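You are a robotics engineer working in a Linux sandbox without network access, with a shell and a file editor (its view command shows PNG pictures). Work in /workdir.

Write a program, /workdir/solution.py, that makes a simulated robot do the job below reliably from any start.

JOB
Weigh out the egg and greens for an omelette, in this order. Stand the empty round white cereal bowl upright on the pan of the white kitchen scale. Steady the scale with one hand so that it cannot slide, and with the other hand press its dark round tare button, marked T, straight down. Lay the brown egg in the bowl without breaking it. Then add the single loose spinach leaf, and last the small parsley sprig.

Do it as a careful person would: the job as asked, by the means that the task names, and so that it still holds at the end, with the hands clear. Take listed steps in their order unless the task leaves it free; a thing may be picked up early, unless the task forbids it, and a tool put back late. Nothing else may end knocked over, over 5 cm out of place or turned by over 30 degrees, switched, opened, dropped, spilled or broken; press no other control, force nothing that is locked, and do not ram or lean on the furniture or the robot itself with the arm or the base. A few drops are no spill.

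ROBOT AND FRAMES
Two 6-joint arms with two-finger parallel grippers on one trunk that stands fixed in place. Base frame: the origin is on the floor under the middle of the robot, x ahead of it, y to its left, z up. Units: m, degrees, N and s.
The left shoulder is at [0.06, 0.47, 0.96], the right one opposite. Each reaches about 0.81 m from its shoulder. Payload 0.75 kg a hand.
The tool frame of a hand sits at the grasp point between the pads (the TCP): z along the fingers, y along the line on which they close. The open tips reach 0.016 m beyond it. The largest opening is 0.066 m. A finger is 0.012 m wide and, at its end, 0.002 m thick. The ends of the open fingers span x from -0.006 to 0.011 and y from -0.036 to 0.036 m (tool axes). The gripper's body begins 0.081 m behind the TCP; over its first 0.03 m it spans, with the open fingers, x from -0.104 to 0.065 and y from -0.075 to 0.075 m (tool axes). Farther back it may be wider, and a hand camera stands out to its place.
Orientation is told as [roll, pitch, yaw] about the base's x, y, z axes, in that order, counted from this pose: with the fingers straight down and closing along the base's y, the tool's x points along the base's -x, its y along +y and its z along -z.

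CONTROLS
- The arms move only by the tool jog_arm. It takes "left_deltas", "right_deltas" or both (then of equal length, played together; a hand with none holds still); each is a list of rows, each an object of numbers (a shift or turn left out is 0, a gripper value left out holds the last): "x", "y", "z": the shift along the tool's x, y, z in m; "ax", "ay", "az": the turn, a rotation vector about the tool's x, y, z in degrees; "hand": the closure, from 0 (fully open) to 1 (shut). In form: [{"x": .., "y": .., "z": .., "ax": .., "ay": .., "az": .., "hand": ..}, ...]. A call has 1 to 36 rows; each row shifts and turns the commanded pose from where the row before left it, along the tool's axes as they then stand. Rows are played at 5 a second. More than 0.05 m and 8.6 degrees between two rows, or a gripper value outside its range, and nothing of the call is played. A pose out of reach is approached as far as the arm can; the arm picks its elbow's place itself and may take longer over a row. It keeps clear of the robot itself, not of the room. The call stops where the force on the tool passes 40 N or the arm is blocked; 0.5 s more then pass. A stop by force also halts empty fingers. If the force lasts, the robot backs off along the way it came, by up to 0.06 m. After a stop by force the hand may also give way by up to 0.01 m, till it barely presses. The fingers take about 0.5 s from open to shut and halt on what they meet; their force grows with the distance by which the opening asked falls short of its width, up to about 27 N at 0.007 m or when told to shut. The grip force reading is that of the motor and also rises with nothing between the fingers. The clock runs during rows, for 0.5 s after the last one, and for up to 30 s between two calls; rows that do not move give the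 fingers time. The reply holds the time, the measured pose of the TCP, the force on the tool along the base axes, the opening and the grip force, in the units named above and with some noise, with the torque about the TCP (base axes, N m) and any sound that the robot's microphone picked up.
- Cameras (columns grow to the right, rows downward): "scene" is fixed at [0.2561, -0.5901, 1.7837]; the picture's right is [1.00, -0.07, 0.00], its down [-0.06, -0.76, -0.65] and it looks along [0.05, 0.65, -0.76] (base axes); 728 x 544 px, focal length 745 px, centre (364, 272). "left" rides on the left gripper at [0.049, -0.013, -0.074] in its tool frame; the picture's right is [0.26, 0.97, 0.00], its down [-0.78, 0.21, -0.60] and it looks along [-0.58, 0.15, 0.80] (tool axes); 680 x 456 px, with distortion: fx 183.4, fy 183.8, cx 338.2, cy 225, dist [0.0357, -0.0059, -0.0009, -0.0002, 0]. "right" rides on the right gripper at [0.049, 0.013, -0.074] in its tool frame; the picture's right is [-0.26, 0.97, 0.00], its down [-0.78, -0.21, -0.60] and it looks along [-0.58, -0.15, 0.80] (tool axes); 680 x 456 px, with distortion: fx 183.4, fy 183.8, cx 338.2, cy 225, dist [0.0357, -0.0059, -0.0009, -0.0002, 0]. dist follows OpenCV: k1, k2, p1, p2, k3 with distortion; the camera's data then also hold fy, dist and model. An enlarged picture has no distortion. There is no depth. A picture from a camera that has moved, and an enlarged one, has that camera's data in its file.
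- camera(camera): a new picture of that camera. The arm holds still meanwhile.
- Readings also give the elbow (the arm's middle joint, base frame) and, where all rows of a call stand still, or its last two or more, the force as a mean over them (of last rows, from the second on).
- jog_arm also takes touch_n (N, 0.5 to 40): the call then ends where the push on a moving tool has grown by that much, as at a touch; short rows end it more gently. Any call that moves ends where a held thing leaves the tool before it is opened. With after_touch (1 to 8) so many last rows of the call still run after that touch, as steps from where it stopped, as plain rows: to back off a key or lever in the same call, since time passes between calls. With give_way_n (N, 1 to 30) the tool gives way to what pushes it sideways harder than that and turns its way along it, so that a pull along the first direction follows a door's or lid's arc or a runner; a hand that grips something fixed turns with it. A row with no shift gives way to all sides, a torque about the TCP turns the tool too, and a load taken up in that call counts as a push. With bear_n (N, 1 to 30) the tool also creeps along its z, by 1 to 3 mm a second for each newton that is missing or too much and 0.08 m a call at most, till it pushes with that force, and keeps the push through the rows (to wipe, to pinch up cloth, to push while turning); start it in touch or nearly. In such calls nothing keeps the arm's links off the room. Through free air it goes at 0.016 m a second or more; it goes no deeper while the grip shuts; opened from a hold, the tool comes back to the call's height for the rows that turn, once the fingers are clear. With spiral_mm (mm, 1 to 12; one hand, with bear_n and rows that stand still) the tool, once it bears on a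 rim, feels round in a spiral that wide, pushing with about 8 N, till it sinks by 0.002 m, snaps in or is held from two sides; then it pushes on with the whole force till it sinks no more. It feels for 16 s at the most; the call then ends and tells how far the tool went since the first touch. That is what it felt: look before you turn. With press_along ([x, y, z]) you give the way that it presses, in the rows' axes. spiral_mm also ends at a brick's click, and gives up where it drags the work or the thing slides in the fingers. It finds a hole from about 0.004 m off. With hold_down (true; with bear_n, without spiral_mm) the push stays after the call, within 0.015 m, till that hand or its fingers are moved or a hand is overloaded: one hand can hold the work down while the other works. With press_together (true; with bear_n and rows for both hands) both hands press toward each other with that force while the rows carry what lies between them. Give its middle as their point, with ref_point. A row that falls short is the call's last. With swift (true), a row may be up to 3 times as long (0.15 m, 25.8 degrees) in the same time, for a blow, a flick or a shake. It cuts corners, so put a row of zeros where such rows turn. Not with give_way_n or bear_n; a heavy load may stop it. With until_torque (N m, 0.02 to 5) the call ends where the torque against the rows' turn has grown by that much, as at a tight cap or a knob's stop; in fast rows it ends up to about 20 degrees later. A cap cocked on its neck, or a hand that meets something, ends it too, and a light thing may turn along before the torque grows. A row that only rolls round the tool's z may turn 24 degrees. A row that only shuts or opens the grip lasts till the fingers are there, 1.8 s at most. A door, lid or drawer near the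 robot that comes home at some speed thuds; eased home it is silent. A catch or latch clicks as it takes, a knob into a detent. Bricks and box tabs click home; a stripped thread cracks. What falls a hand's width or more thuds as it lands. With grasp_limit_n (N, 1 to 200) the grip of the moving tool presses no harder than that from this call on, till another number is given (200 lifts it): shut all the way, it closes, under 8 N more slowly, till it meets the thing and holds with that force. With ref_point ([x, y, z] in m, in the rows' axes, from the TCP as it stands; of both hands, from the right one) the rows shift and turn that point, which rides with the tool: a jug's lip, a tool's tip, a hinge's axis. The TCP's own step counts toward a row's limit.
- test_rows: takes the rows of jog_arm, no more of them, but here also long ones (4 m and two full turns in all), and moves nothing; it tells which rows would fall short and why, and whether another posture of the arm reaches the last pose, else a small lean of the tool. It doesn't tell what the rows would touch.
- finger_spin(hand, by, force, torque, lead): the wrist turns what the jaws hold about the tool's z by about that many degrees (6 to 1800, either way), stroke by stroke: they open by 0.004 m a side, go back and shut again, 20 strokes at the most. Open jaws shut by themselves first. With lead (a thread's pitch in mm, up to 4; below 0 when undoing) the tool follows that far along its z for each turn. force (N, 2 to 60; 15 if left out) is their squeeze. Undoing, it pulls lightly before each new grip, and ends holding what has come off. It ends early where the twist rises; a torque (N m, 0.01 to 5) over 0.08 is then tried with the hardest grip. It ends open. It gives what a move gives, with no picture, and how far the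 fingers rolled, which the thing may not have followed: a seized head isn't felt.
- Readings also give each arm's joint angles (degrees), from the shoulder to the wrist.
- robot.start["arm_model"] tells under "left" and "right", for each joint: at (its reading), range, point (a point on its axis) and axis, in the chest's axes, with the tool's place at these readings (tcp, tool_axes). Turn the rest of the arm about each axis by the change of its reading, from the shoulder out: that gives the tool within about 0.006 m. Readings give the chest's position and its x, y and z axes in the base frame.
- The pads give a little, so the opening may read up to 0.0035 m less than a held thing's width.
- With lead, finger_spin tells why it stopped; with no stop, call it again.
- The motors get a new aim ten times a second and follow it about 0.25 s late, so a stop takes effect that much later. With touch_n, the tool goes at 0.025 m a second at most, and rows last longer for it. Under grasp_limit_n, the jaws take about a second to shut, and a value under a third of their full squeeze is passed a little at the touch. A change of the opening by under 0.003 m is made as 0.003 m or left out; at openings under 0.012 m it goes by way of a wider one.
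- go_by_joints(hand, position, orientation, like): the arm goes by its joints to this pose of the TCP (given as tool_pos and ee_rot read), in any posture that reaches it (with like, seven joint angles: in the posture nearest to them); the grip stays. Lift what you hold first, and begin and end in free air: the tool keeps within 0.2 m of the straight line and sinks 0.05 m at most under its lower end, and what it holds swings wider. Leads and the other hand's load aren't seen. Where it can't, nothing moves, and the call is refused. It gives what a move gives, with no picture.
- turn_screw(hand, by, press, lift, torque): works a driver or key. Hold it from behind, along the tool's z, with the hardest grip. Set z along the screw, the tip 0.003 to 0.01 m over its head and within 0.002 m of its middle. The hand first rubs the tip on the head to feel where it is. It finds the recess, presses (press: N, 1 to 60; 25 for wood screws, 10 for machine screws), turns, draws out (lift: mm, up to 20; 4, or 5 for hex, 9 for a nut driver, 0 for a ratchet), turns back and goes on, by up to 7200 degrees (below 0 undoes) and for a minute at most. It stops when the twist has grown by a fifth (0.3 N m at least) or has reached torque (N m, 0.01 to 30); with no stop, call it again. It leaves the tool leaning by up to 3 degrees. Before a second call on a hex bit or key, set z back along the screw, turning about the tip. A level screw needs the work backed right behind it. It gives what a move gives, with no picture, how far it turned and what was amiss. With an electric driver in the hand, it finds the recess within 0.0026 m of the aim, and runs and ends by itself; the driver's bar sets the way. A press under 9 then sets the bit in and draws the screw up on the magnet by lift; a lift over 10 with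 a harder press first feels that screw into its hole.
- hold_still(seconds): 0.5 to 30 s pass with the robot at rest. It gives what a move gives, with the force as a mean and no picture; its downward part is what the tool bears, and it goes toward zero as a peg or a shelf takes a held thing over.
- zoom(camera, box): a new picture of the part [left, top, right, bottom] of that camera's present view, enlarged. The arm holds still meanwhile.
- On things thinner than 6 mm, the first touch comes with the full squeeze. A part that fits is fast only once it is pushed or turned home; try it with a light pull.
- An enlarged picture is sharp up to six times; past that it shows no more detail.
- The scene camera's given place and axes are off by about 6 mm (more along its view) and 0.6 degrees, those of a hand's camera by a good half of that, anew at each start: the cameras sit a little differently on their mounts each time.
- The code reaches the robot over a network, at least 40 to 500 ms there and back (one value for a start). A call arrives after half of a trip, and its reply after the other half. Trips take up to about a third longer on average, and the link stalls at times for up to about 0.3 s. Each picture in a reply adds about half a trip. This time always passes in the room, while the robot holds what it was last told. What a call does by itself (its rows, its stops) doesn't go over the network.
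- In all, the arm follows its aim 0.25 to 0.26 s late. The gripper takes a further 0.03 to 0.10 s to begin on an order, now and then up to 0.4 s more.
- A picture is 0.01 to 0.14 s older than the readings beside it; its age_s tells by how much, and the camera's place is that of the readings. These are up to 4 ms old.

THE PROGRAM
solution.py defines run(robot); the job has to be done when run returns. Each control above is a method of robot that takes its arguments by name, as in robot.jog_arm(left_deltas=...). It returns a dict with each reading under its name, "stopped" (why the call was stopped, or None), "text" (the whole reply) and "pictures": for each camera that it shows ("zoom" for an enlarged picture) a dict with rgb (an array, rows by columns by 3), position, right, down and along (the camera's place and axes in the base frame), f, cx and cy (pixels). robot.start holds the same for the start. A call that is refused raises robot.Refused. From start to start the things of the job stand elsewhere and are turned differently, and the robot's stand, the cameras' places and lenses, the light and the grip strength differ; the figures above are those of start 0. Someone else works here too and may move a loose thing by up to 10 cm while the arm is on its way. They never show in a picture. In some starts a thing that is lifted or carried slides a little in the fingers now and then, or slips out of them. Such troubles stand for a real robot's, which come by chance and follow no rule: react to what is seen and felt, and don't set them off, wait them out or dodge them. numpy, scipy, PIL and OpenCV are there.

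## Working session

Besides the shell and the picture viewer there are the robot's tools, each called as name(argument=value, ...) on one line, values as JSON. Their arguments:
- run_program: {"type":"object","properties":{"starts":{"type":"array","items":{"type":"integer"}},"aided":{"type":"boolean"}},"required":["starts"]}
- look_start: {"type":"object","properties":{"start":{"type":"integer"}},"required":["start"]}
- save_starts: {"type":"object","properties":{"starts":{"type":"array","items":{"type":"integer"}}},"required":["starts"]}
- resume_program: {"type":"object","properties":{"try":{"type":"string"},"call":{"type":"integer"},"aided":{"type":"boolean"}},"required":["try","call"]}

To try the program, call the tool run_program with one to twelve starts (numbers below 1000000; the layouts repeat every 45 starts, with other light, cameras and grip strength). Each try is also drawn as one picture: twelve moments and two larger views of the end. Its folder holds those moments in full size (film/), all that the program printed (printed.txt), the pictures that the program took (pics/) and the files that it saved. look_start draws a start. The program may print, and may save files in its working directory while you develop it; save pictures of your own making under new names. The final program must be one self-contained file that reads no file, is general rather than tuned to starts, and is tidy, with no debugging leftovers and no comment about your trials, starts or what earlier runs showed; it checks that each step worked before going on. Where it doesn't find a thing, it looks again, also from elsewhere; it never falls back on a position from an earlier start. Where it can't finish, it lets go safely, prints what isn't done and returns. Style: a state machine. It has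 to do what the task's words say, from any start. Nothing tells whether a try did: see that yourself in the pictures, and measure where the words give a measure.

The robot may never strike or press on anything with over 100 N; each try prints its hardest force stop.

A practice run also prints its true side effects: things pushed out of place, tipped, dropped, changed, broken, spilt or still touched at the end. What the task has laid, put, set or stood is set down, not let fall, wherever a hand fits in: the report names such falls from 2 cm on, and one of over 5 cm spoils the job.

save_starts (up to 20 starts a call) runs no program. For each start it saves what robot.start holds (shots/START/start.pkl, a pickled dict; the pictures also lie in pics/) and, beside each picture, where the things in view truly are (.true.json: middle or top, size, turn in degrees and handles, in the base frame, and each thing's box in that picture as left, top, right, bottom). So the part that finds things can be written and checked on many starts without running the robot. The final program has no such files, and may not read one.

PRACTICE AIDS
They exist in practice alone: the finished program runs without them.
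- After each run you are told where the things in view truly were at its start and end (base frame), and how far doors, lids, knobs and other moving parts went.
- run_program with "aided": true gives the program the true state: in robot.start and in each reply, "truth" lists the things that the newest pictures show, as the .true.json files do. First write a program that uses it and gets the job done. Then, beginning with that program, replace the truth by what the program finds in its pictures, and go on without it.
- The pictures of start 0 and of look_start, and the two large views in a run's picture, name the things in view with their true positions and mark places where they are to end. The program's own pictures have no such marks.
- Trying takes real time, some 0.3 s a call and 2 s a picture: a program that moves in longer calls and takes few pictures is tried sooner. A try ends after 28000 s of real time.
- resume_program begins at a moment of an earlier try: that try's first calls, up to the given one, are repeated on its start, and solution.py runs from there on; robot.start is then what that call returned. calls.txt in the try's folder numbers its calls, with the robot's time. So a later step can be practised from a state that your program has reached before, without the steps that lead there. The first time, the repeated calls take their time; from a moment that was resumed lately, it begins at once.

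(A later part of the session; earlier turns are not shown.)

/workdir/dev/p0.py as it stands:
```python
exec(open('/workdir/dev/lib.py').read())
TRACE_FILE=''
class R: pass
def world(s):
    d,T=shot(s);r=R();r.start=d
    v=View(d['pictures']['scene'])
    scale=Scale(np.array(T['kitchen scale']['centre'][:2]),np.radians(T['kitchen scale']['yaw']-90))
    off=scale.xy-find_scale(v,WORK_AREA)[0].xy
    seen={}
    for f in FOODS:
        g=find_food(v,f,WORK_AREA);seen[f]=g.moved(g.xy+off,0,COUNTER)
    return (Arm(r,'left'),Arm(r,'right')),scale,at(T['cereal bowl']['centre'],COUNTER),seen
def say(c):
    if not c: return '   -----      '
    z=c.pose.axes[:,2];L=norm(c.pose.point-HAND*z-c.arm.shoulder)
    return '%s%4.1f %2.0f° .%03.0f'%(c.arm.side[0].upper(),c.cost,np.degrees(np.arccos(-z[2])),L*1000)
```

```bash
cd /workdir && cat src/40_job.py
```

```text
# ---------------------------------------------------------------- the job

class State(Enum):
    SURVEY = auto()
    CALIBRATE = auto()
    NEXT = auto()
    LOOK = auto()
    PICK = auto()
    PLACE = auto()
    TARE = auto()
    RECOVER = auto()
    LEAVE = auto()
    END = auto()


BOWL, TARE = "bowl", "tare"
STEPS = {BOWL: "standing the bowl on the scale", TARE: "taring the scale", EGG: "laying the egg in the bowl",
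         SPINACH: "adding the spinach leaf", PARSLEY: "adding the parsley sprig"}
HOVER = 0.075
MOST_TRIES = 8
ZERO_TEXT_LENGTH = 0.033
# How far a hand's command goes on past what it touches: the soft joints make about 1 N of each millimetre.
STEADY_PUSH = 0.009
BUTTON_PUSH = 0.022


@dataclass
class Hold:
    grasp: Choice
    load: np.ndarray    # the held thing as balls in tool axes
    width: float        # the opening when it was taken


class Job:
    def __init__(self, robot):
        self.robot = robot
        self.arms = Arm(robot, "left"), Arm(robot, "right")
        self.scale = self.bowl = self.hull = None
        self.foods = {}
        self.done, self.step = set(), BOWL
        self.tries = dict.fromkeys(STEPS, 0)
        self.active, self.hold = None, None
        self.steady_costs = STEADY_COSTS.copy()

    def run(self):
        handlers = {State.SURVEY: self.survey, State.CALIBRATE: self.calibrate, State.NEXT: self.next_step,
                    State.LOOK: self.look, State.PICK: self.pick, State.PLACE: self.place, State.TARE: self.tare,
                    State.RECOVER: self.recover, State.LEAVE: self.leave}
        state = State.SURVEY
        while state is not State.END:
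            trace("=====", state.name, dev_watch(getattr(self.step, "name", "cereal bowl")))
            try:
                state = handlers[state]()
            except (Setback, self.robot.Refused) as setback:
                print(f"While {STEPS[self.step]}: {setback}.")
                trace("SETBACK", setback)
                self.tries[self.step] += 1
                state = State.RECOVER if self.tries[self.step] < MOST_TRIES else State.LEAVE
        missing = [text for step, text in STEPS.items() if step not in self.done]
        print("Not done: " + "; ".join(missing) + "." if missing else "All done.")

    # ---- what is known

    def other(self, arm):
        return self.arms[arm is self.arms[0]]

    def room(self, without=None):
        balls = [seen.balls for food, seen in self.foods.items() if food is not without]
        return Room(self.scale, None if without == BOWL else self.bowl, np.vstack(balls + [np.zeros((0, 4))]))

    def floor_at(self, xy):
        return SCALE_TOP if np.all(np.abs(self.scale.local(xy)) < SCALE_HALF) else COUNTER

    def bowl_on_pan(self):
        return self.bowl is not None and norm(self.scale.local(self.bowl) - PAN) < 0.038

    def in_bowl(self, food):
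        return food in self.foods and self.foods[food].floor not in (COUNTER, SCALE_TOP)

    def spot_scale(self, view, area):
        found = find_scale(view, area, self.bowl)
        trace("scale", found)
        if not found or found[1] < 0.4:
            return False
        if self.hull is None or np.max(norm(found[0].corners() - self.scale.corners())) > 0.015:
            self.scale = found[0]
        return True

    def spot_bowl(self, view, area):
        """Note the bowl's place if the view shows it; tell whether it does."""
        finds = [(find_bowl(view, area, floor), floor) for floor in (COUNTER, SCALE_TOP)]
        finds = [(found[1], at(found[0], floor)) for found, floor in finds if found and self.floor_at(found[0]) == floor]
        strength, foot = max(finds, key=lambda find: find[0], default=(0.0, None))
        trace("bowl", finds)
        if strength > 0.35:
            self.bowl = foot
        return strength > 0.35

    def spot_food(self, view, food, area):
        """Note the food's place if the view shows it; tell whether it does."""
        step = max(0.0007, np.max(area[1] - area[0]) / 900)
        seen = find_food(view, food, area, COUNTER, step)
        if seen:
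            point = at(seen.xy, COUNTER + food.middle)
            floor = self.floor_at(view.slide(point, SCALE_TOP + food.middle))
            if self.bowl is not None and norm(view.slide(point, self.bowl[2] + BOWL_HEIGHT)[:2] - self.bowl[:2]) < RIM_RADIUS:
                floor = self.bowl[2] + BOWL_FLOOR + (0.0 if food is EGG else 0.008)
            if floor != COUNTER:
                seen = find_food(view, food, around(view.slide(point, floor + food.middle), 0.07), floor, 0.0007)
        trace("food", food.name, seen and (seen.xy, round(np.degrees(seen.angle)), round(seen.length, 3), round(seen.width, 3), seen.whole, seen.floor))
        if seen:
            self.foods[food] = seen
        return seen is not None

    def spot(self, view, thing, area):
        return self.spot_bowl(view, area) if thing == BOWL else self.spot_food(view, thing, area)

    def where(self, thing):
        if thing == BOWL:
            return None if self.bowl is None else self.bowl + 0.05 * UP
        return at(self.foods[thing].xy, self.foods[thing].floor) if thing in self.foods else None

    def scene_view(self, area=WORK_AREA):
        self.send_home(*self.arms)
        lens = View(self.robot.start["pictures"]["scene"])
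        box = lens.box(at(list(product(*area.T)), SCALE_TOP))
        view = View(self.robot.zoom(camera="scene", box=box)["pictures"]["zoom"])
        trace("  look scene", dev_keep(view))
        return view

    # ---- moving

    def send_home(self, *arms):
        for arm in arms:
            if norm(arm.joints - arm.home) > np.radians(8):
                if self.scale is None:
                    arm.glide(arm.home, 0.028)
                else:
                    travel(arm, arm.home, self.room())

    def bring(self, arm, joints, opening=None):
        """Take the arm, with what it holds, to the joint position while the other one keeps away."""
        self.send_home(self.other(arm))
        self.active = arm
        if self.hold:
            travel(arm, joints, self.room(self.step), self.hold.load, step=0.018)
        else:
            travel(arm, joints, self.room(), opening=opening)

    def view_from_above(self, arm, target, distance, reach, **stance):
        self.bring(arm, arm.viewpoint(target, distance, **stance), FULL_OPENING)
        return arm.look(target, reach, target[2])

    def nearest(self, xy):
        return min(self.arms, key=lambda arm: arm.distance(xy) - 0.08 * (arm is self.active))

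    # ---- states

    def survey(self):
        """Find the things with the scene camera."""
        first = not any(self.tries.values())
        view = View(self.robot.start["pictures"]["scene"]) if first else self.scene_view()
        self.bowl = None
        if not self.spot_scale(view, WORK_AREA):
            raise Setback("the scale is not in sight")
        for thing in (BOWL, *FOODS):
            self.spot(view, thing, WORK_AREA)
        # The counter is convex, so it holds everything between the things that lie on it.
        places = [self.where(thing) for thing in (BOWL, *FOODS)]
        self.hull = ConvexHull([point[:2] for point in [*self.scale.corners(), *places] if point is not None])
        return State.CALIBRATE

    def calibrate(self):
        """Let each hand look at the scale until two looks agree on how its readings are off."""
        looks = ((0.36, 24, 0), (0.27, 0, 0), (0.31, 10, 20), (0.31, 10, -20), (0.40, 15, 0))
        for arm in self.arms[::-1]:
            for distance, lean, swerve in looks:
                if len(arm.sightings) >= 2:
                    break
                if arm.mount is None and not arm.sightings:
                    arm.measure_mount()
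                target = at(self.scale.xy, SCALE_TOP)
                self.bring(arm, arm.viewpoint(target, distance, np.radians(lean), np.radians(swerve)), FULL_OPENING)
                if arm.mount is None:
                    arm.measure_mount()
                arm.calibrate(self.scale, self.bowl)
            if len(arm.sightings) < 2:
                arm.sightings = []
                raise Setback(f"the {arm.side} hand did not see the scale where it was expected")
        return State.NEXT

    def next_step(self):
        if not self.bowl_on_pan():
            self.done.discard(BOWL)
        for self.step in STEPS:
            if self.step not in self.done:
                return State.TARE if self.step == TARE else State.LOOK
        return State.LEAVE

    def views_of(self, thing):
        """Views that may show the thing and the areas to search in them, the likeliest first."""
        place = self.where(thing)
        if place is not None:
            arm = self.nearest(place)
            yield self.view_from_above(arm, place, 0.23, 0.15), around(place, 0.13)
            yield self.view_from_above(arm, place, 0.34, 0.24), around(place, 0.22)
        yield self.scene_view(), WORK_AREA
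        for arm, y in product(self.arms, (0.0, 0.25)):
            target = np.array([0.44, np.sign(arm.shoulder[1]) * y, COUNTER])
            yield self.view_from_above(arm, target, 0.38, 0.3), WORK_AREA

    def look(self):
        """Find the thing of the present step, and see whether it is where it belongs."""
        thing = self.step
        for view, area in self.views_of(thing):
            if self.bowl_on_pan():
                self.spot_scale(view, around(self.scale.place(BUTTON), 0.10))
                if thing != BOWL and np.all(view.shows(self.bowl, 40)):
                    self.spot_bowl(view, around(self.bowl, 0.03))
            if self.spot(view, thing, area):
                break
        else:
            self.tries[thing] += 2
            raise Setback("it is not in sight")
        if not (self.bowl_on_pan() if thing == BOWL else self.in_bowl(thing)):
            return State.PICK
        if thing is SPINACH:
            self.spot_food(view, EGG, around(self.bowl, 0.13))
        self.done.add(thing)
        return State.NEXT

    def plan_grasp(self, arm):
        if self.step == BOWL:
            return plan_rim(arm, self.room(), self.bowl[None], np.zeros(1), RIM_LEAN)
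        return plan_food_grasp(arm, self.room(self.step), self.step, self.foods[self.step])

    def load_of(self, grasp):
        if self.step == BOWL:
            level = rim_pose(grasp.arm, np.zeros(3), 0.0, RIM_LEAN + RIM_SAG)
            return in_hand(level, bowl_balls(np.zeros(3)))
        return in_hand(grasp.pose, self.foods[self.step].balls)

    def plan_delivery(self, grasp):
        """Where the arm sets down what it takes with the grasp: at its goal, or for the other arm."""
        thing, giver, taker, room = self.step, grasp.arm, self.other(grasp.arm), self.room(self.step)

        def to_goal(arm):
            if thing == BOWL:
                return plan_bowl_on_pan(arm, self.arms, room, self.foods.values())
            return plan_release(arm, room, thing, self.load_of(grasp), min(grasp.detail + 0.010, FULL_OPENING))

        direct = to_goal(giver)
        if direct.cost < RELAY_COST:
            return direct
        onward = to_goal(taker).cost + RELAY_COST
        if onward >= min(direct.cost, WORST_COST):
            return direct
        if thing == BOWL:
            relay = plan_bowl_relay(giver, taker, room, self.hull)
        else:
            relay = plan_food_relay(grasp, taker, room, thing, self.foods[thing], self.hull)
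        return cheapest([direct, replace(relay, cost=relay.cost + onward)])

    def pick(self):
        """Take the thing with the arm that has the easier way, looking again from just above it."""
        thing = self.step
        grasps = [grasp for grasp in map(self.plan_grasp, self.arms) if grasp]
        grasp = cheapest([replace(grasp, cost=grasp.cost + self.plan_delivery(grasp).cost) for grasp in grasps])
        trace("grasp", dev_say(grasp))
        if not grasp:
            raise Setback("no arm reaches both it and its place")
        arm = grasp.arm
        for _ in range(4):
            self.bring(arm, arm.over(grasp.pose, HOVER), FULL_OPENING)
            place, before = self.where(thing), self.foods.get(thing)
            if not self.spot(arm.look(place, 0.14 if thing == BOWL else 0.09, place[2]), thing, around(place, 0.09)):
                raise Setback("it is no longer where it was")
            seen = self.foods.get(thing)
            if seen and norm(seen.xy - before.xy) < 0.008 and len(before.balls) > len(seen.balls):
                # From close by a finger may hide the stalk.
                self.foods[thing] = replace(seen, balls=before.moved(seen.xy, 0.0, seen.floor).balls)
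            hovered, grasp = grasp, self.plan_grasp(arm)
            trace("grasp", dev_say(grasp))
            if not grasp:
                raise Setback("there is no room for the hand")
            if norm(self.where(thing) - place) < 0.015 and hovered.pose.gap(grasp.pose)[1] < 0.4 and (not seen or seen.whole):
                break
        self.close_on(grasp)
        return State.PLACE

    def close_on(self, grasp):
        thing, arm = self.step, grasp.arm
        arm.glide(arm.over(grasp.pose, 0.045), opening=grasp.opening)
        arm.descend(grasp.pose, (0.032, 0.021, 0.010))
        if thing is SPINACH:
            # The leaf is so flat that the fingertips must slide over what it lies on.
            if not arm.lower(grasp.pose.point[2] - 0.025, 0.006):
                raise Setback("the fingertips found nothing under the leaf")
            trace("at grasp", (arm.pose.point - grasp.pose.point) * 1000)
            arm.scrape_shut(thing.squeeze)
        else:
            arm.descend(grasp.pose, (0.0,))
            trace("at grasp", (arm.pose.point - grasp.pose.point) * 1000)
            arm.grip(FULL_SQUEEZE if thing == BOWL else thing.squeeze)
        low, high = (0.003, 0.02) if thing == BOWL else (grasp.detail - 0.02, grasp.opening - 0.005)
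        if not low < arm.opening < high:
            raise Setback("the fingers did not get hold of it")
        if thing != BOWL:
            grasp = replace(grasp, detail=arm.opening)
        self.hold = Hold(grasp, self.load_of(grasp), arm.opening)
        arm.rise(0.035, 0.008)

    def holding(self):
        return self.hold is not None and self.hold.grasp.arm.opening > 0.55 * self.hold.width

    def check_hold(self):
        if not self.holding():
            raise Setback("it slipped from the fingers")

    def place(self):
        """Carry the held thing to its place, look at that place once more and set the thing down."""
        thing, arm = self.step, self.hold.grasp.arm
        for _ in range(3):
            self.check_hold()
            goal = self.plan_delivery(self.hold.grasp)
            trace("goal", dev_say(goal))
            if not goal:
                raise Setback("its place is out of reach")
            into_bowl = thing != BOWL and not isinstance(goal.detail, Sighting)
            self.bring(arm, arm.over(goal.pose, 0.085 if into_bowl else 0.035))
            if not into_bowl:
                break
            bowl = self.bowl
            self.spot_bowl(arm.look(bowl, 0.13, bowl[2] + BOWL_HEIGHT), around(bowl, 0.11))
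            if norm(self.bowl - bowl) < 0.012:
                goal = replace(goal, pose=goal.pose.shifted(self.bowl - bowl))
                break
        self.check_hold()
        self.set_down(goal.pose, goal.opening)
        if thing == BOWL:
            self.bowl = goal.detail
        elif into_bowl:
            middle = goal.pose.carry(np.average(self.hold.load[:, :3], 0, self.hold.load[:, 3] ** 2))
            self.foods[thing] = self.foods[thing].moved(middle[:2], 0.0, self.bowl[2] + BOWL_FLOOR)
        else:
            self.foods[thing] = goal.detail
        self.hold = None
        self.tries[thing] += 1
        arm.rise(0.09 if into_bowl else HOVER)
        return State.LOOK if self.tries[thing] <= MOST_TRIES else State.LEAVE

    def set_down(self, pose, opening):
        arm = self.hold.grasp.arm
        arm.glide(arm.over(pose, 0.022), 0.012)
        arm.glide(arm.over(pose, 0.010), 0.008)
        beyond = {BOWL: 0.02, EGG: 0.012}.get(self.step, 0.0)
        arm.lower(pose.point[2] - beyond, 0.005)
        trace("landed", arm.push, (arm.pose.point - pose.point) * 1000)
        arm.set_opening(opening)

    def tare(self):
        """Hold the scale down by its casing with one hand and press the button with the other."""
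        press = plan_tare(self.arms, self.room(), self.steady_costs)
        trace("tare", dev_say(press), press and dev_say(press.detail))
        if not press:
            raise Setback("the hands do not reach the button and the casing together")
        steady, presser, holder = press.detail, press.arm, press.detail.arm
        # Should this fail, another place on the casing is tried next.
        self.steady_costs[steady.detail] += 2.0
        self.steady(steady)
        clicked = self.press(press, self.room().also(arm_balls(holder, holder.pose)))
        holder.rise(0.09)
        travel(presser, presser.home, self.room().also(arm_balls(holder, holder.pose)))
        if not clicked:
            raise Setback("the button did not click")
        lengths = (text_length(view, self.scale) for view in self.display_views())
        if next(filter(None, lengths), 0.0) > ZERO_TEXT_LENGTH:
            raise Setback("the scale does not show zero")
        self.done.add(TARE)
        return State.NEXT

    def steady(self, touch):
        arm, height = touch.arm, touch.pose.point[2]
        self.bring(arm, arm.over(touch.pose, 0.05), 0.0)
        arm.descend(touch.pose, (0.025, 0.010))
        met = arm.lower(height - 0.025, STEADY_PUSH)
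        trace("steady", (arm.pose.point - touch.pose.point) * 1000)
        if not (met and -0.011 < arm.pose.point[2] - height < 0.009):
            raise Setback("the steadying hand did not come to rest on the scale")

    def press(self, touch, room):
        """Press the button home and let it go; tell whether it clicked."""
        arm, pose, expected = touch.arm, touch.pose, self.scale.place(BUTTON)
        travel(arm, arm.over(pose, 0.06), room, opening=FULL_OPENING / 2)
        button = find_button(arm.look(expected, 0.06), self.scale)
        trace("button", None if button is None else (button - expected) * 1000)
        if button is not None:
            pose = pose.shifted(at(button - expected, 0.0))
        clicks = arm.clicks
        arm.glide(arm.over(pose, 0.04), opening=0.0)
        arm.descend(pose, (0.022, 0.008))
        while arm.clicks == clicks and arm.push < BUTTON_PUSH and arm.pose.point[2] > pose.point[2] - 0.014:
            arm.nudge(-0.003)
        arm.nudge(-0.003)
        trace("pressed", arm.clicks > clicks, arm.push, (arm.pose.point - pose.point) * 1000)
        arm.rise(0.08)
        return arm.clicks > clicks

    def display_views(self):
        """Views in which the bowl does not hide the scale's display."""
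        corners = at(self.scale.place(DISPLAY + DISPLAY_HALF * list(product((-1, 1), repeat=2))), SCALE_TOP)
        middle = corners.mean(0)
        if not np.any(behind_bowl(View(self.robot.start["pictures"]["scene"]).position, corners, self.bowl)):
            yield self.scene_view(around(middle, 0.06))
        for arm in sorted(self.arms, key=lambda arm: arm.distance(middle)):
            for distance, swerve in product((0.24, 0.32), degrees(-40, 40, 20)[[2, 1, 3, 0, 4]]):
                joints = arm.viewpoint(middle, distance, swerve=swerve)
                if not np.any(behind_bowl(arm.pose_at(joints).carry(CAMERA), corners, self.bowl)):
                    yield self.view_from_above(arm, middle, distance, 0.07, swerve=swerve)
                    break

    def recover(self):
        """Get the hands free after a setback, and go on from what is then the case."""
        if self.holding():
            self.hold.grasp.arm.rise(0.02)
        if self.holding():
            return State.PLACE
        self.free_hands()
        if self.hull is None or any(len(arm.sightings) < 2 for arm in self.arms):
            return State.SURVEY
        return State.NEXT

    def free_hands(self):
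        if self.hold:
            arm, self.hold = self.hold.grasp.arm, None
            arm.set_opening(min(arm.opening + 0.02, FULL_OPENING))
        for arm in self.arms:
            if arm.pose.point[2] < 1.0:
                arm.rise(1.01 - arm.pose.point[2])
        if self.step == TARE:
            for arm in self.arms:
                travel(arm, arm.home, self.room().also(arm_balls(self.other(arm), self.other(arm).pose)))

    def leave(self):
        """Put back what is still held and take the hands away."""
        try:
            if self.holding():
                grasp = self.hold.grasp
                self.bring(grasp.arm, grasp.arm.over(grasp.pose, 0.035))
                self.set_down(grasp.pose, grasp.opening)
            self.free_hands()
            self.send_home(*self.arms)
        except (Setback, self.robot.Refused) as setback:
            print(f"While taking the hands away: {setback}.")
        return State.END


def run(robot):
    Job(robot).run()
```

```bash
cd /workdir && cat src/10_vision.py
```

```text
# ---------------------------------------------------------------- pictures

def blur(image, sigma):
    return cv2.GaussianBlur(image, (0, 0), sigma)


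def disc(radius):
    size = 2 * max(1, int(round(radius))) + 1
    return cv2.getStructuringElement(cv2.MORPH_ELLIPSE, (size, size))


def morph(mask, operation, radius):
    return cv2.morphologyEx(mask.astype(np.uint8), operation, disc(radius)) > 0


def sample(image, pixels, outside=0.0):
    return ndimage.map_coordinates(image, [pixels[..., 1], pixels[..., 0]], order=1, cval=outside)


class View:
    """A picture together with its camera."""

    def __init__(self, picture):
        self.rgb = picture["rgb"]
        self.position = np.array(picture["position"], float)
        u, _, vt = np.linalg.svd([picture["right"], picture["down"], picture["along"]])
        self.axes = u @ vt
        self.focal = np.array([picture["f"], picture.get("fy", picture["f"])], float)
        self.middle = np.array([picture["cx"], picture["cy"]], float)
        self.distortion = np.array(picture.get("dist", np.zeros(5)), float)
        self.size = np.array(self.rgb.shape[1::-1])

    def project(self, points):
        local = (np.asarray(points) - self.position) @ self.axes.T
        depth = np.maximum(local[..., 2], 1e-4)
        x, y = local[..., 0] / depth, local[..., 1] / depth
        k1, k2, p1, p2, k3 = self.distortion
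        r2 = np.minimum(x * x + y * y, 6.0)
        gain = 1 + r2 * (k1 + r2 * (k2 + r2 * k3))
        bent = [x * gain + 2 * p1 * x * y + p2 * (r2 + 2 * x * x),
                y * gain + p1 * (r2 + 2 * y * y) + 2 * p2 * x * y]
        return np.stack(bent, -1) * self.focal + self.middle

    def shows(self, points, margin=0):
        pixels = self.project(points)
        return np.all((pixels >= margin) & (pixels <= self.size - 1 - margin), -1)

    def box(self, points):
        """The part of the picture that holds the points, or None if that is next to nothing."""
        pixels = np.clip(self.project(points), 0, self.size)
        low, high = pixels.min(0), pixels.max(0)
        return [float(v) for v in (*low, *high)] if np.all(high - low > 24) else None

    def slide(self, point, z):
        """Where the line of sight through the point reaches height z."""
        ray = point - self.position
        return self.position + ray * (z - self.position[2]) / ray[2]


class Plan:
    """A view redrawn from above on the level plane at height z, with the counter's white as 1."""

    def __init__(self, view, area, z, step=0.001):
        self.view, self.z, self.step = view, z, step
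        self.origin = np.array(area[0], float)
        xs, ys = (np.arange(area[0][i], area[1][i], step) for i in (0, 1))
        self.xy = np.stack(np.meshgrid(xs, ys), -1)
        pixels = view.project(at(self.xy, z))
        self.seen = np.all((pixels >= 1) & (pixels <= view.size - 2), -1)
        pixels = np.clip(pixels, -1, view.size).astype(np.float32)
        rgb = view.rgb.astype(np.float32)
        middle = at(np.mean(area, 0), z)
        pixels_per_step = view.focal[0] * step / norm(middle - view.position)
        if pixels_per_step > 1.3:
            rgb = blur(rgb, 0.4 * pixels_per_step)
        rgb = cv2.remap(rgb, pixels[..., 0], pixels[..., 1], cv2.INTER_LINEAR,
                        borderMode=cv2.BORDER_REPLICATE)
        self.rgb = rgb / self._white(rgb)
        red, green, blue = np.moveaxis(blur(self.rgb, 0.0006 / step), -1, 0)
        self.light = self.rgb.mean(-1)
        self.value = np.maximum(red, green)
        self.colour = (self.value - blue) / (self.value + 0.08) * self.seen
        self.greenness = (green - red) / (self.value + 0.08)
        self.hidden = ~self.seen | self._robot()

    def _white(self, rgb):
        pixels = rgb[::3, ::3][self.seen[::3, ::3]]
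        pixels = pixels[(pixels.min(1) > 0.7 * pixels.max(1)) & (pixels.max(1) > 90)]
        if len(pixels) < 30:
            return np.full(3, 200.0, np.float32)
        light = pixels.mean(1)
        low, high = np.percentile(light, [55, 90])
        return pixels[(light >= low) & (light <= high)].mean(0)

    def _robot(self):
        dark = (self.value < 0.45) & (self.colour < 0.15) & self.seen
        labels, count = ndimage.label(dark)
        large = np.bincount(labels.ravel(), minlength=count + 1) * self.step ** 2 > 0.0007
        large[labels[morph(~self.seen, cv2.MORPH_DILATE, 1)]] = True
        large[0] = False
        return morph(large[labels], cv2.MORPH_DILATE, 0.002 / self.step)

    def pick(self, image, xy, outside=0.0):
        return sample(image.astype(np.float32), (np.asarray(xy) - self.origin) / self.step, outside)


def around(xy, reach):
    return np.array([xy[:2] - reach, xy[:2] + reach])


# ---------------------------------------------------------------- finding the food

@dataclass
class Sighting:
    xy: np.ndarray
    angle: float        # direction of its longer side
    length: float
    width: float
    whole: bool         # nothing hides a part of it
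    outline: np.ndarray  # points that it covers, stalk included
    balls: np.ndarray    # middles and radii of balls that fill it
    floor: float         # height of what it lies on

    def moved(self, xy, angle, floor):
        """The same thing turned by the angle and laid elsewhere."""
        spin = rot_z(angle)[:2, :2].T
        balls = np.c_[(self.balls[:, :2] - self.xy) @ spin + xy, self.balls[:, 2:] + [floor - self.floor, 0.0]]
        return replace(self, xy=xy, angle=self.angle + angle, outline=(self.outline - self.xy) @ spin + xy,
                       balls=balls, floor=floor)


def fill_with_balls(plan, mask, thickest):
    depth = ndimage.distance_transform_edt(mask)[mask] * plan.step
    points, balls = plan.xy[mask], []
    while len(points) and len(balls) < 24:
        k = np.argmax(depth)
        radius = np.clip(depth[k], 0.003, thickest)
        balls.append([*points[k], plan.z, radius])
        left = norm(points - points[k]) > radius + 0.005
        points, depth = points[left], depth[left]
    return np.array(balls)


def food_mask(plan, food):
    coloured = plan.colour > 0.19
    if food is EGG:
        return ndimage.binary_fill_holes(coloured & (plan.greenness < -0.03) & (plan.greenness > -0.36))
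    green = (plan.colour > 0.24) & (plan.greenness > -0.01) & (plan.value > 0.1)
    core = morph(green, cv2.MORPH_ERODE, 0.002 / plan.step).astype(np.float32)
    sigma = 0.005 / plan.step
    weight = blur(core, sigma)
    # Spinach is lighter and paler than parsley.
    depth = blur(core * (plan.colour - plan.value), sigma) / np.maximum(weight, 1e-6)
    spinach = (weight > 0.02) & (depth < -0.02)
    return green & (spinach if food is SPINACH else ~spinach)


def find_food(view, food, area, floor=COUNTER, step=0.001):
    """The best match for the food within the area, taken to lie at height floor, or None."""
    plan = Plan(view, area, floor + food.middle, step)
    mask = food_mask(plan, food)
    solid = morph(morph(mask, cv2.MORPH_CLOSE, 0.0015 / step), cv2.MORPH_OPEN, 0.004 / step)
    groups, count = ndimage.label(morph(solid, cv2.MORPH_DILATE, (0.006 if food is PARSLEY else 0.001) / step))
    best, least = None, np.inf
    for label in range(1, count + 1):
        blob = solid & (groups == label)
        body = plan.xy[blob]
        xy = body.mean(0)
        # Seen at a slant, the thing's height stretches its outline along the line of sight.
        slant = (xy - view.position[:2]) / (view.position[2] - plan.z)
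        stretch = food.half_height ** 2 / 4 * np.outer(slant, slant)
        spread = np.cov(body.T)
        variances, directions = np.linalg.eigh(spread - stretch)
        width, length = 4 * np.sqrt(np.maximum(variances, 1e-6))
        expected = food.area * np.sqrt(1 + np.pi * food.half_height ** 2 / food.area * (slant @ slant))
        share = len(body) * step ** 2 / expected
        if not 0.25 < share < 1.9 or length > (0.115 if food is PARSLEY else 0.085):
            continue
        near = morph(blob, cv2.MORPH_DILATE, 0.003 / step)
        rim = morph(blob, cv2.MORPH_DILATE, 0.012 / step) & ~morph(blob, cv2.MORPH_DILATE, 0.005 / step)
        edge = np.ones_like(blob)
        edge[1:-1, 1:-1] = plan.hidden[1:-1, 1:-1]
        cut = np.count_nonzero(near & edge) * step ** 2 > 2e-5
        misfit = abs(np.log(share)) + 3 * np.mean(mask[rim]) + 0.2 * cut
        if misfit < min(least, 1.7):
            parts, _ = ndimage.label(morph(mask, cv2.MORPH_DILATE, 0.002 / step))
            outline = blob | mask & np.isin(parts, parts[blob & mask])
            best, least = Sighting(xy, bearing(directions[:, 1]), length, width, share > 0.6 and not cut,
                                   plan.xy[outline], fill_with_balls(plan, outline, food.half_height), floor), misfit
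    return best


# ---------------------------------------------------------------- finding the bowl

def rim_response(plan, centres, radius=RIM_RADIUS):
    """How much each point of rings about the centres looks like the bright rim; and if it is in view."""
    spokes = heading(np.linspace(0, 2 * np.pi, 120, endpoint=False))
    light = blur(np.log(plan.light + 0.05), 0.0007 / plan.step)
    covered = morph(plan.hidden | (plan.colour > 0.2), cv2.MORPH_DILATE, 0.003 / plan.step)
    inner, top, outer = (plan.pick(light, centres[..., None, :] + r * spokes)
                         for r in (radius - 0.004, radius, radius + 0.004))
    seen = plan.pick(covered, centres[..., None, :] + radius * spokes, 1.0) < 0.5
    ridge = 0.6 * np.tanh((top - inner) / 0.035) + 0.4 * np.tanh((top - outer) / 0.035)
    return ridge * seen, seen


def find_bowl(view, area, floor=COUNTER):
    """The middle of the upright bowl within the area and the strength of the match, or None."""
    z, step = floor + BOWL_HEIGHT - 0.001, 0.0015
    plan = Plan(view, [area[0] - 0.085, area[1] + 0.085], z, step)
    light = np.log(plan.light + 0.05)
    fine = blur(light, 0.8) - blur(light, 3.0)
    slope = cv2.Sobel(fine, cv2.CV_32F, 1, 0) + 1j * cv2.Sobel(fine, cv2.CV_32F, 0, 1)
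    size = np.abs(slope) + 1e-6
    weight = size / (size + 0.04) * ~morph(plan.hidden | (plan.colour > 0.2), cv2.MORPH_DILATE, 2)
    offsets = np.arange(-54, 55) * step
    spoke = offsets[None, :] + 1j * offsets[:, None] + 1e-9
    inner, outer = (np.exp(-0.5 * ((np.abs(spoke) - r) / 0.0013) ** 2)
                    for r in (RIM_RADIUS - 0.002, RIM_RADIUS + 0.002))
    votes = 0.0
    for power, ring in ((1, inner - 0.5 * outer), (2, 0.5 * (inner + outer))):
        field, kernel = weight * (slope / size) ** power, ring * (spoke / np.abs(spoke)) ** power
        for part in (np.real, np.imag):
            votes = votes + cv2.filter2D(part(field).astype(np.float32), -1, part(kernel).astype(np.float32),
                                         borderType=cv2.BORDER_CONSTANT)
    votes[np.any((plan.xy < area[0]) | (plan.xy > area[1]), -1)] = 0
    peaks = (votes == ndimage.maximum_filter(votes, 15)) & (votes > 0.6 * votes.max()) & (votes > 0)
    best = None
    for xy in plan.xy[peaks][np.argsort(-votes[peaks])[:3]]:
        close = Plan(view, around(xy, 0.095), z, 0.0007)
        grid = np.stack(np.meshgrid(*[np.arange(-0.004, 0.0041, 0.0005)] * 2), -1).reshape(-1, 2)
        ridge, seen = rim_response(close, xy + grid)
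        k = np.argmax(ridge.sum(1))
        strength = ridge[k].sum() / max(seen[k].sum(), 70)
        if best is None or strength > best[1]:
            best = xy + grid[k], strength
    return best


def behind_bowl(eye, points, bowl):
    """Which of the points the bowl may hide from the eye."""
    rays = points - eye
    return np.any([norm((eye + rays * (bowl[2] + height - eye[2]) / rays[:, 2:] - bowl)[:, :2]) < radius
                   for height, radius in ((BOWL_HEIGHT, 0.083), (0.03, 0.072))], 0)


# ---------------------------------------------------------------- finding the scale

@dataclass
class Scale:
    xy: np.ndarray
    angle: float

    def place(self, uv):
        return self.xy + np.asarray(uv) @ rot_z(self.angle)[:2, :2].T

    def local(self, xy):
        return (np.asarray(xy)[..., :2] - self.xy) @ rot_z(self.angle)[:2, :2]

    def corners(self, margin=0.0):
        return at(self.place((SCALE_HALF + margin) * [[1, 1], [1, -1], [-1, -1], [-1, 1]]), SCALE_TOP)


def box_edges(middle, half, corner, spacing):
    """Points along a rectangle's straight sides, and the outward directions there."""
    points, normals = [], []
    for axis in (0, 1):
        reach = half[1 - axis] - corner
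        for side in (-1, 1):
            normal = side * np.eye(2)[axis]
            for along in np.linspace(-reach, reach, int(2 * reach / spacing) + 1):
                points.append(middle + normal * half + along * np.eye(2)[1 - axis])
                normals.append(normal)
    return np.array(points), np.array(normals)


def scale_edges():
    """The scale's edges about the middle of its face: points, outward directions and kinds."""
    spokes = heading(np.linspace(0, 2 * np.pi, 20, endpoint=False))
    parts = {"outline": box_edges(np.zeros(2), SCALE_HALF, 0.022, 0.006),
             "display": box_edges(DISPLAY, DISPLAY_HALF, 0.003, 0.0035),
             "button": (BUTTON + BUTTON_RADIUS * spokes, spokes)}
    kinds = np.concatenate([[kind] * len(points) for kind, (points, _) in parts.items()])
    points, normals = (at(np.vstack([part[i] for part in parts.values()]), 0.0) for i in (0, 1))
    return points, normals, kinds


class ScaleFit:
    """Fits the scale's edges to a view. A pose is the middle of its face and a rotation vector."""

    POINTS, NORMALS, KINDS = scale_edges()

    def __init__(self, view, angle, bowl=None):
        self.view, self.base, self.bowl = view, rot_z(angle), bowl
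        rgb = np.log(view.rgb.astype(np.float32) + 8)
        self.light = blur(rgb.mean(-1), 0.9)
        self.green = blur(rgb[..., 1] - rgb[..., 0], 1.2)
        white = np.percentile(self.light, 90)
        dark = morph(self.light < white - 0.8, cv2.MORPH_OPEN, 2)
        labels, _ = ndimage.label(dark)
        border = np.concatenate([labels[0], labels[-1], labels[:, 0], labels[:, -1]])
        coloured = blur(rgb[..., :2].max(-1) - rgb[..., 2], 1.2) > 0.4
        self.covered = morph(np.isin(labels, border[border > 0]) | coloured, cv2.MORPH_DILATE, 4).astype(np.float32)

    def edges(self, pose):
        axes = turn(pose[3:]) @ self.base
        points, normals = self.POINTS @ axes.T + pose[:3], self.NORMALS @ axes.T
        facing = np.sum((self.view.position - points) * normals, -1) > 0
        rise = np.where(self.KINDS == "button", np.where(facing, 0.0, BUTTON_TOP - SCALE_TOP),
                        np.where((self.KINDS == "outline") & facing, -SCALE_SLAB, 0.0))
        return points + rise[:, None] * axes[:, 2], normals

    def search(self, pose, reach):
        """For each edge point its pixel and direction, how far off the likeliest edge is and its strength."""
        points, normals = self.edges(pose)
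        pixels = self.view.project(points)
        along = self.view.project(points + 0.001 * np.cross(UP, normals)) - pixels
        across = along[:, ::-1] * [1, -1] / (norm(along)[:, None] + 1e-9)
        across *= np.sign(np.sum((self.view.project(points + 0.001 * normals) - pixels) * across, -1))[:, None]
        offsets = np.arange(-reach - 1, reach + 1.1, 0.5)
        line = pixels[:, None] + offsets[None, :, None] * across[:, None]
        light, green = (v[:, 4:] - v[:, :-4] for v in (sample(self.light, line), sample(self.green, line)))
        kinds = self.KINDS[:, None]
        strength = np.where(kinds == "outline", -0.6 * light - 2 * green,
                            np.where(kinds == "display", 0.3 * np.clip(light, -0.3, 0.1) - 2 * green, 0.4 * light))
        offsets = offsets[2:-2]
        best = np.argmax(strength * np.exp(-0.3 * (offsets / reach) ** 2), 1)
        clear = sample(self.covered, line, 1.0).max(1) < 0.5
        if self.bowl is not None:
            clear &= ~behind_bowl(self.view.position, points, self.bowl)
        return pixels, across, offsets[best], strength[np.arange(len(best)), best] * clear

    def score(self, pose, reach=0.001):
        """The share of the edges that are found within reach of where the pose puts them."""
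        return np.mean(np.clip(self.search(pose, self.in_pixels(pose, reach))[3] / 0.04, 0, 1))

    def in_pixels(self, pose, length):
        depth = max((pose[:3] - self.view.position) @ self.view.axes[2], 0.05)
        return max(1.5, round(2 * length * self.view.focal[0] / depth) / 2)

    def refine(self, pose, slack, reaches):
        """The fitted pose and its covariance. slack tells how far each of its numbers may stray; 0 pins it."""
        basis = np.diag(slack)[:, slack > 0]
        values = np.zeros(basis.shape[1])
        for length in reaches:
            reach = self.in_pixels(pose, length)
            pixels, across, offset, strength = self.search(pose + basis @ values, reach)
            weight = np.clip(strength / 0.03, 0, 1) * (strength > 0.008)
            target = pixels + across * offset[:, None]

            def residuals(v):
                miss = np.sum((self.view.project(self.edges(pose + basis @ v)[0]) - target) * across, -1)
                return np.concatenate([miss * weight, 0.5 * v])

            result = least_squares(residuals, values, loss="cauchy", f_scale=reach / 3, max_nfev=8)
            values = result.x
        # Neighbouring edge points err together, so each counts as known to a few pixels only.
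        information = result.jac.T @ result.jac / 2.5 ** 2 + 0.01 * np.eye(len(values))
        return pose + basis @ values, basis @ np.linalg.inv(information) @ basis.T


def dark_spots(plan):
    """How dark the plan is against its surroundings, and the button-like spots in it, best first."""
    white = blur(cv2.morphologyEx(blur(plan.light, 1.0), cv2.MORPH_CLOSE, disc(18)), 4.0)
    dark = (np.clip(1 - plan.light / (white + 1e-3), 0, 1) * (plan.colour < 0.2) * ~plan.hidden).astype(np.float32)
    radius = norm(np.stack(np.meshgrid(*[np.arange(-17, 18)] * 2), -1))
    spot, ring = radius < 8, (radius > 13) & (radius < 17)
    match = cv2.filter2D(dark, -1, (spot / spot.sum() - 1.5 * ring / ring.sum()).astype(np.float32))
    peaks = (match == ndimage.maximum_filter(match, 21)) & (match > 0.2)
    return dark, sorted(zip(plan.xy[peaks], match[peaks]), key=lambda pair: -pair[1])


def scale_guesses(view, area):
    """Poses of the scale that a dark round button with a display beside it suggests, best first."""
    plan = Plan(view, area, SCALE_TOP + 0.001)
    dark, spots = dark_spots(plan)
    edge, outward = box_edges(DISPLAY - BUTTON, DISPLAY_HALF, 0.005, 0.005)
    tint = np.clip(plan.greenness, -0.2, 0.2) * (plan.colour < 0.2) * 3 + np.minimum(dark, 0.25)
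    angles = np.radians(np.arange(0, 360, 2.0))
    turns = np.stack([rot_z(a)[:2, :2].T for a in angles])
    guesses = []
    for xy, match in spots:
        inside, outside = (plan.pick(tint, xy + (edge + d * outward) @ turns) for d in (-0.004, 0.005))
        contrast = np.clip(inside - outside, -0.3, 0.3).mean(1)
        k = np.argmax(contrast)
        if contrast[k] > 0.06:
            guesses.append((contrast[k] + 0.3 * match, Scale(xy - BUTTON @ turns[k], angles[k])))
    return [scale for _, scale in sorted(guesses, key=lambda guess: -guess[0])[:3]]


def find_scale(view, area, bowl=None):
    """The scale, lying flat with its button within the area, and the strength of the match; or None."""
    best = None
    for guess in scale_guesses(view, area):
        fit = ScaleFit(view, guess.angle, bowl)
        pose, _ = fit.refine(np.r_[guess.xy, SCALE_TOP, 0, 0, 0], np.array([0.01, 0.01, 0, 0, 0, 0.1]),
                             (0.008, 0.005, 0.003, 0.0015))
        score = fit.score(pose)
        if best is None or score > best[1]:
            best = Scale(pose[:2], guess.angle + pose[5]), score
    return best


def sight_scale(view, scale, bowl=None):
    """Where the known scale seems to be in a view whose camera may be some degrees off.

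    Gives the pose, its covariance and the strength of the match.
    """
    fit = ScaleFit(view, scale.angle, bowl)
    middle, button = at(scale.xy, SCALE_TOP), at(scale.place(BUTTON), SCALE_TOP + 0.001)
    starts = [np.r_[middle, 0, 0, 0]]
    for xy, _ in dark_spots(Plan(view, around(button, 0.11), button[2]))[1][:3]:
        expected, seen = (ray / norm(ray) for ray in (button - view.position, at(xy, button[2]) - view.position))
        swings = [turn(seen * roll) @ turn(np.cross(expected, seen)) for roll in np.radians(np.arange(-10, 11, 2))]
        poses = [np.r_[view.position + swing @ (middle - view.position), turn_of(swing)] for swing in swings]
        starts += sorted(poses, key=lambda pose: -fit.score(pose, 0.004))[:2]
    slack = np.array([0.015, 0.015, 0.015, 0.05, 0.05, 0.05])
    fits = [fit.refine(start, slack, (0.008, 0.005, 0.003, 0.002, 0.0015)) for start in starts]
    return max(((pose, covariance, fit.score(pose)) for pose, covariance in fits), key=lambda result: result[2])


def find_button(view, scale):
    """The tare button near where it is expected, or None."""
    expected = scale.place(BUTTON)
    plan = Plan(view, around(expected, 0.05), BUTTON_TOP - 0.001)
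    dark, spots = dark_spots(plan)
    for xy, _ in spots:
        if norm(xy - expected) < 0.012:
            blob = morph(dark > 0.4, cv2.MORPH_CLOSE, 4) & (norm(plan.xy - xy) < 1.5 * BUTTON_RADIUS)
            if 0.7 < blob.sum() * plan.step ** 2 / (np.pi * BUTTON_RADIUS ** 2) < 1.5:
                return plan.xy[blob].mean(0)
    return None


def text_length(view, scale):
    """How far the text on the scale's display runs, or None if the whole display is not in view."""
    step = 0.0005
    us, vs = (np.arange(-half, half, step) for half in DISPLAY_HALF + 0.009)
    pixels = view.project(at(scale.place(DISPLAY + np.stack(np.meshgrid(us, vs), -1)), SCALE_TOP))
    red, green = (blur(np.log(sample(view.rgb[..., k].astype(np.float32), pixels) + 8), 1.0) for k in (0, 1))
    tint = green - red - np.percentile((green - red)[green > np.percentile(green, 70)], 30)
    labels, count = ndimage.label(morph(tint > 0.06, cv2.MORPH_OPEN, 1))
    if not count:
        return None
    outline = cv2.convexHull(np.argwhere(labels.T == 1 + np.argmax(np.bincount(labels.ravel())[1:])).astype(np.int32))
    glass = cv2.fillConvexPoly(np.zeros(labels.shape, np.uint8), outline, 1) > 0
    share = glass.sum() * step ** 2 / np.prod(2 * DISPLAY_HALF)
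    glass = morph(glass, cv2.MORPH_ERODE, 2)
    ink = glass & (green < np.median(green[glass]) - 0.35) if 0.82 < share < 1.3 else np.zeros_like(glass)
    written = vs[ink.sum(1) > 1]
    trace("text", share, np.ptp(written) if len(written) else None)
    return np.ptp(written) if len(written) else None


def find_mount(view, tcp, axes, opening):
    """How far the hand's camera sits from its given place (tool axes), told by the open fingertips; or None."""
    step = 0.0002
    xs, ys = np.arange(-0.016, 0.028, step), np.arange(0.0, 0.058, step)
    corners = []
    for side in (-1, 1):
        points = at(np.stack(np.meshgrid(xs, side * ys), -1), TIP) @ axes.T + tcp
        value = sample(blur(view.rgb.max(-1).astype(np.float32), 0.6), view.project(points))
        finger_level, back_level = np.percentile(value, [8, 70])
        dark = (value < finger_level + min(0.3 * (back_level - finger_level), 28)).astype(np.uint8)
        labels, count = ndimage.label(cv2.morphologyEx(dark, cv2.MORPH_OPEN, np.ones((9, 9), np.uint8)))
        if back_level < finger_level + 50 or count == 0:
            return None
        rows, columns = np.nonzero(labels == 1 + np.argmax(np.bincount(labels.ravel())[1:]))
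        end = rows < rows.min() + 0.004 / step
        if rows.min() == 0 or columns.max() == len(xs) - 1 or columns.max() - columns[end].max() > 0.001 / step:
            return None
        corners.append([xs[columns[end].max()] + 3 * step, side * (ys[rows.min()] - step)])
    corners = np.array(corners)
    camera = (view.position - tcp) @ axes
    ratio = opening / (corners[1, 1] - corners[0, 1])
    seen = at(corners.mean(0), TIP) - camera
    offset = np.array([TIP_MIDDLE + TIP_HALF_WIDTH, 0.0, TIP]) - ratio * seen - camera
    return offset if abs(corners[0, 0] - corners[1, 0]) < 0.002 and norm(offset) < 0.018 else None
```

```bash
cd /workdir; cat dev/sum.py; cat dev/e6.py; cat dev/p3.py
```

```text
import sys,glob,re,os
for pat in sys.argv[1:]:
  for d in sorted(glob.glob('/workdir/runs/%s*'%pat)):
    if not os.path.exists(d+'/log.txt'): print(d,'no log'); continue
    L=open(d+'/log.txt').read().splitlines()
    print('##',os.path.basename(d), open(d+'/calls.txt').read().splitlines()[-1], '|', open(d+'/printed.txt').read().strip().splitlines()[-1][:200])
    st=''
    for i,l in enumerate(L):
        if l.startswith('====='): st=l[6:]
        if l.startswith('SETBACK'): print('   ',i,st,l[:150])
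        elif 'MOVED' in l: print('   ',i,st,l[l.index('MOVED'):][:200])
        elif 'STOP' in l: print('   ',i,st,l[l.index('STOP'):][:130])
        elif l.startswith('goal') and 'RELAY' in l: print('   ',i,st,'relay')
def run(robot):
    job = Job(robot); job.survey(); job.calibrate()
    food = job.step = SPINACH; dev_watch(food.name)
    job.look()
    def truth():
        return [t for t in robot.hold_still(seconds=0.5)["truth"] if t["name"] == food.name][0]
    for force, tilt in [(2.5, 0), (2.5, -3), (2.5, 3), (2.5, -6), (2.5, 6), (1.2, -3), (1.2, 3), (5, -3), (5, 3), (5, 0)]:
      try:
        grasp = cheapest(map(job.plan_grasp, job.arms)); arm = grasp.arm
        job.bring(arm, arm.over(grasp.pose, HOVER), FULL_OPENING)
        place = job.where(food); job.spot(arm.look(place, 0.09, place[2]), food, around(place, 0.09))
        grasp = job.plan_grasp(arm); t0 = truth()
        leftward = at(heading(np.radians(t0["yaw"] + 90)), 0.0)
        axis = np.cross(leftward, -UP)
        tip = grasp.pose.carry([TIP_MIDDLE, 0, TIP]); R = turn(np.radians(tilt) * axis)
        pose = Pose(tip + R @ (grasp.pose.point - tip), R @ grasp.pose.axes)
        arm.glide(arm.over(pose, 0.045), opening=grasp.opening)
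        arm.descend(pose, (0.025, 0.012))
        arm.lower(pose.point[2] - 0.025, 0.006); z0 = arm.pose.point[2]
        arm.scrape_shut(force); o = arm.opening; t1 = truth(); z1 = arm.pose.point[2]
        try: arm.rise(0.016, 0.006)
        except Setback: pass
        t2 = truth()
        trace("RESULT", force, tilt, "touch %.1f lift %.1f" % ((z0 - pose.point[2]) * 1000, (z1 - z0) * 1000), "open %.1f" % (o * 1000), "shift", (np.array(t1["centre"]) - t0["centre"]) * 1000, "tilt", t1["tilt"], t2["tilt"], "z", t2["centre"][2], "yaw", t0["yaw"], "angle %.0f" % np.degrees(job.foods[food].angle), "OK" if t2["centre"][2] > 0.911 else "FAIL")
        arm.lower(z0 + 0.003, 0.005); arm.set_opening(0.06); arm.rise(0.06)
      except Setback as e:
        trace("RESULT", force, tilt, e); arm.rise(0.06)
    job.send_home(*job.arms)
exec(open('/workdir/dev/p0.py').read())
def mkjob(s):
    arms,scale,bowl,seen=world(s)
    job=Job(arms[0].robot); job.scale,job.bowl,job.foods=scale,bowl,seen
    job.hull=ConvexHull([p[:2] for p in [*scale.corners(),bowl,*[f.xy for f in seen.values()]]])
    return job
if __name__=='__main__':
  for s in map(int,sys.argv[1:]) if len(sys.argv)>1 else range(45):
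    job=mkjob(s); t0=time.time()
    room=job.room(BOWL)
    b=cheapest([plan_bowl_on_pan(a,job.arms,room,job.foods.values()) for a in job.arms])
    if not b: print(s,'no bowl'); continue
    job.bowl=b.detail
    p=plan_tare(job.arms,job.room(),STEADY_COSTS)
    print(s,'off',((job.scale.local(b.detail)-PAN)*1000).round(),'|',say(p)+' | '+say(p.detail)+' p%d'%p.detail.detail if p else 'NONE', '%.0fs'%(time.time()-t0))
```

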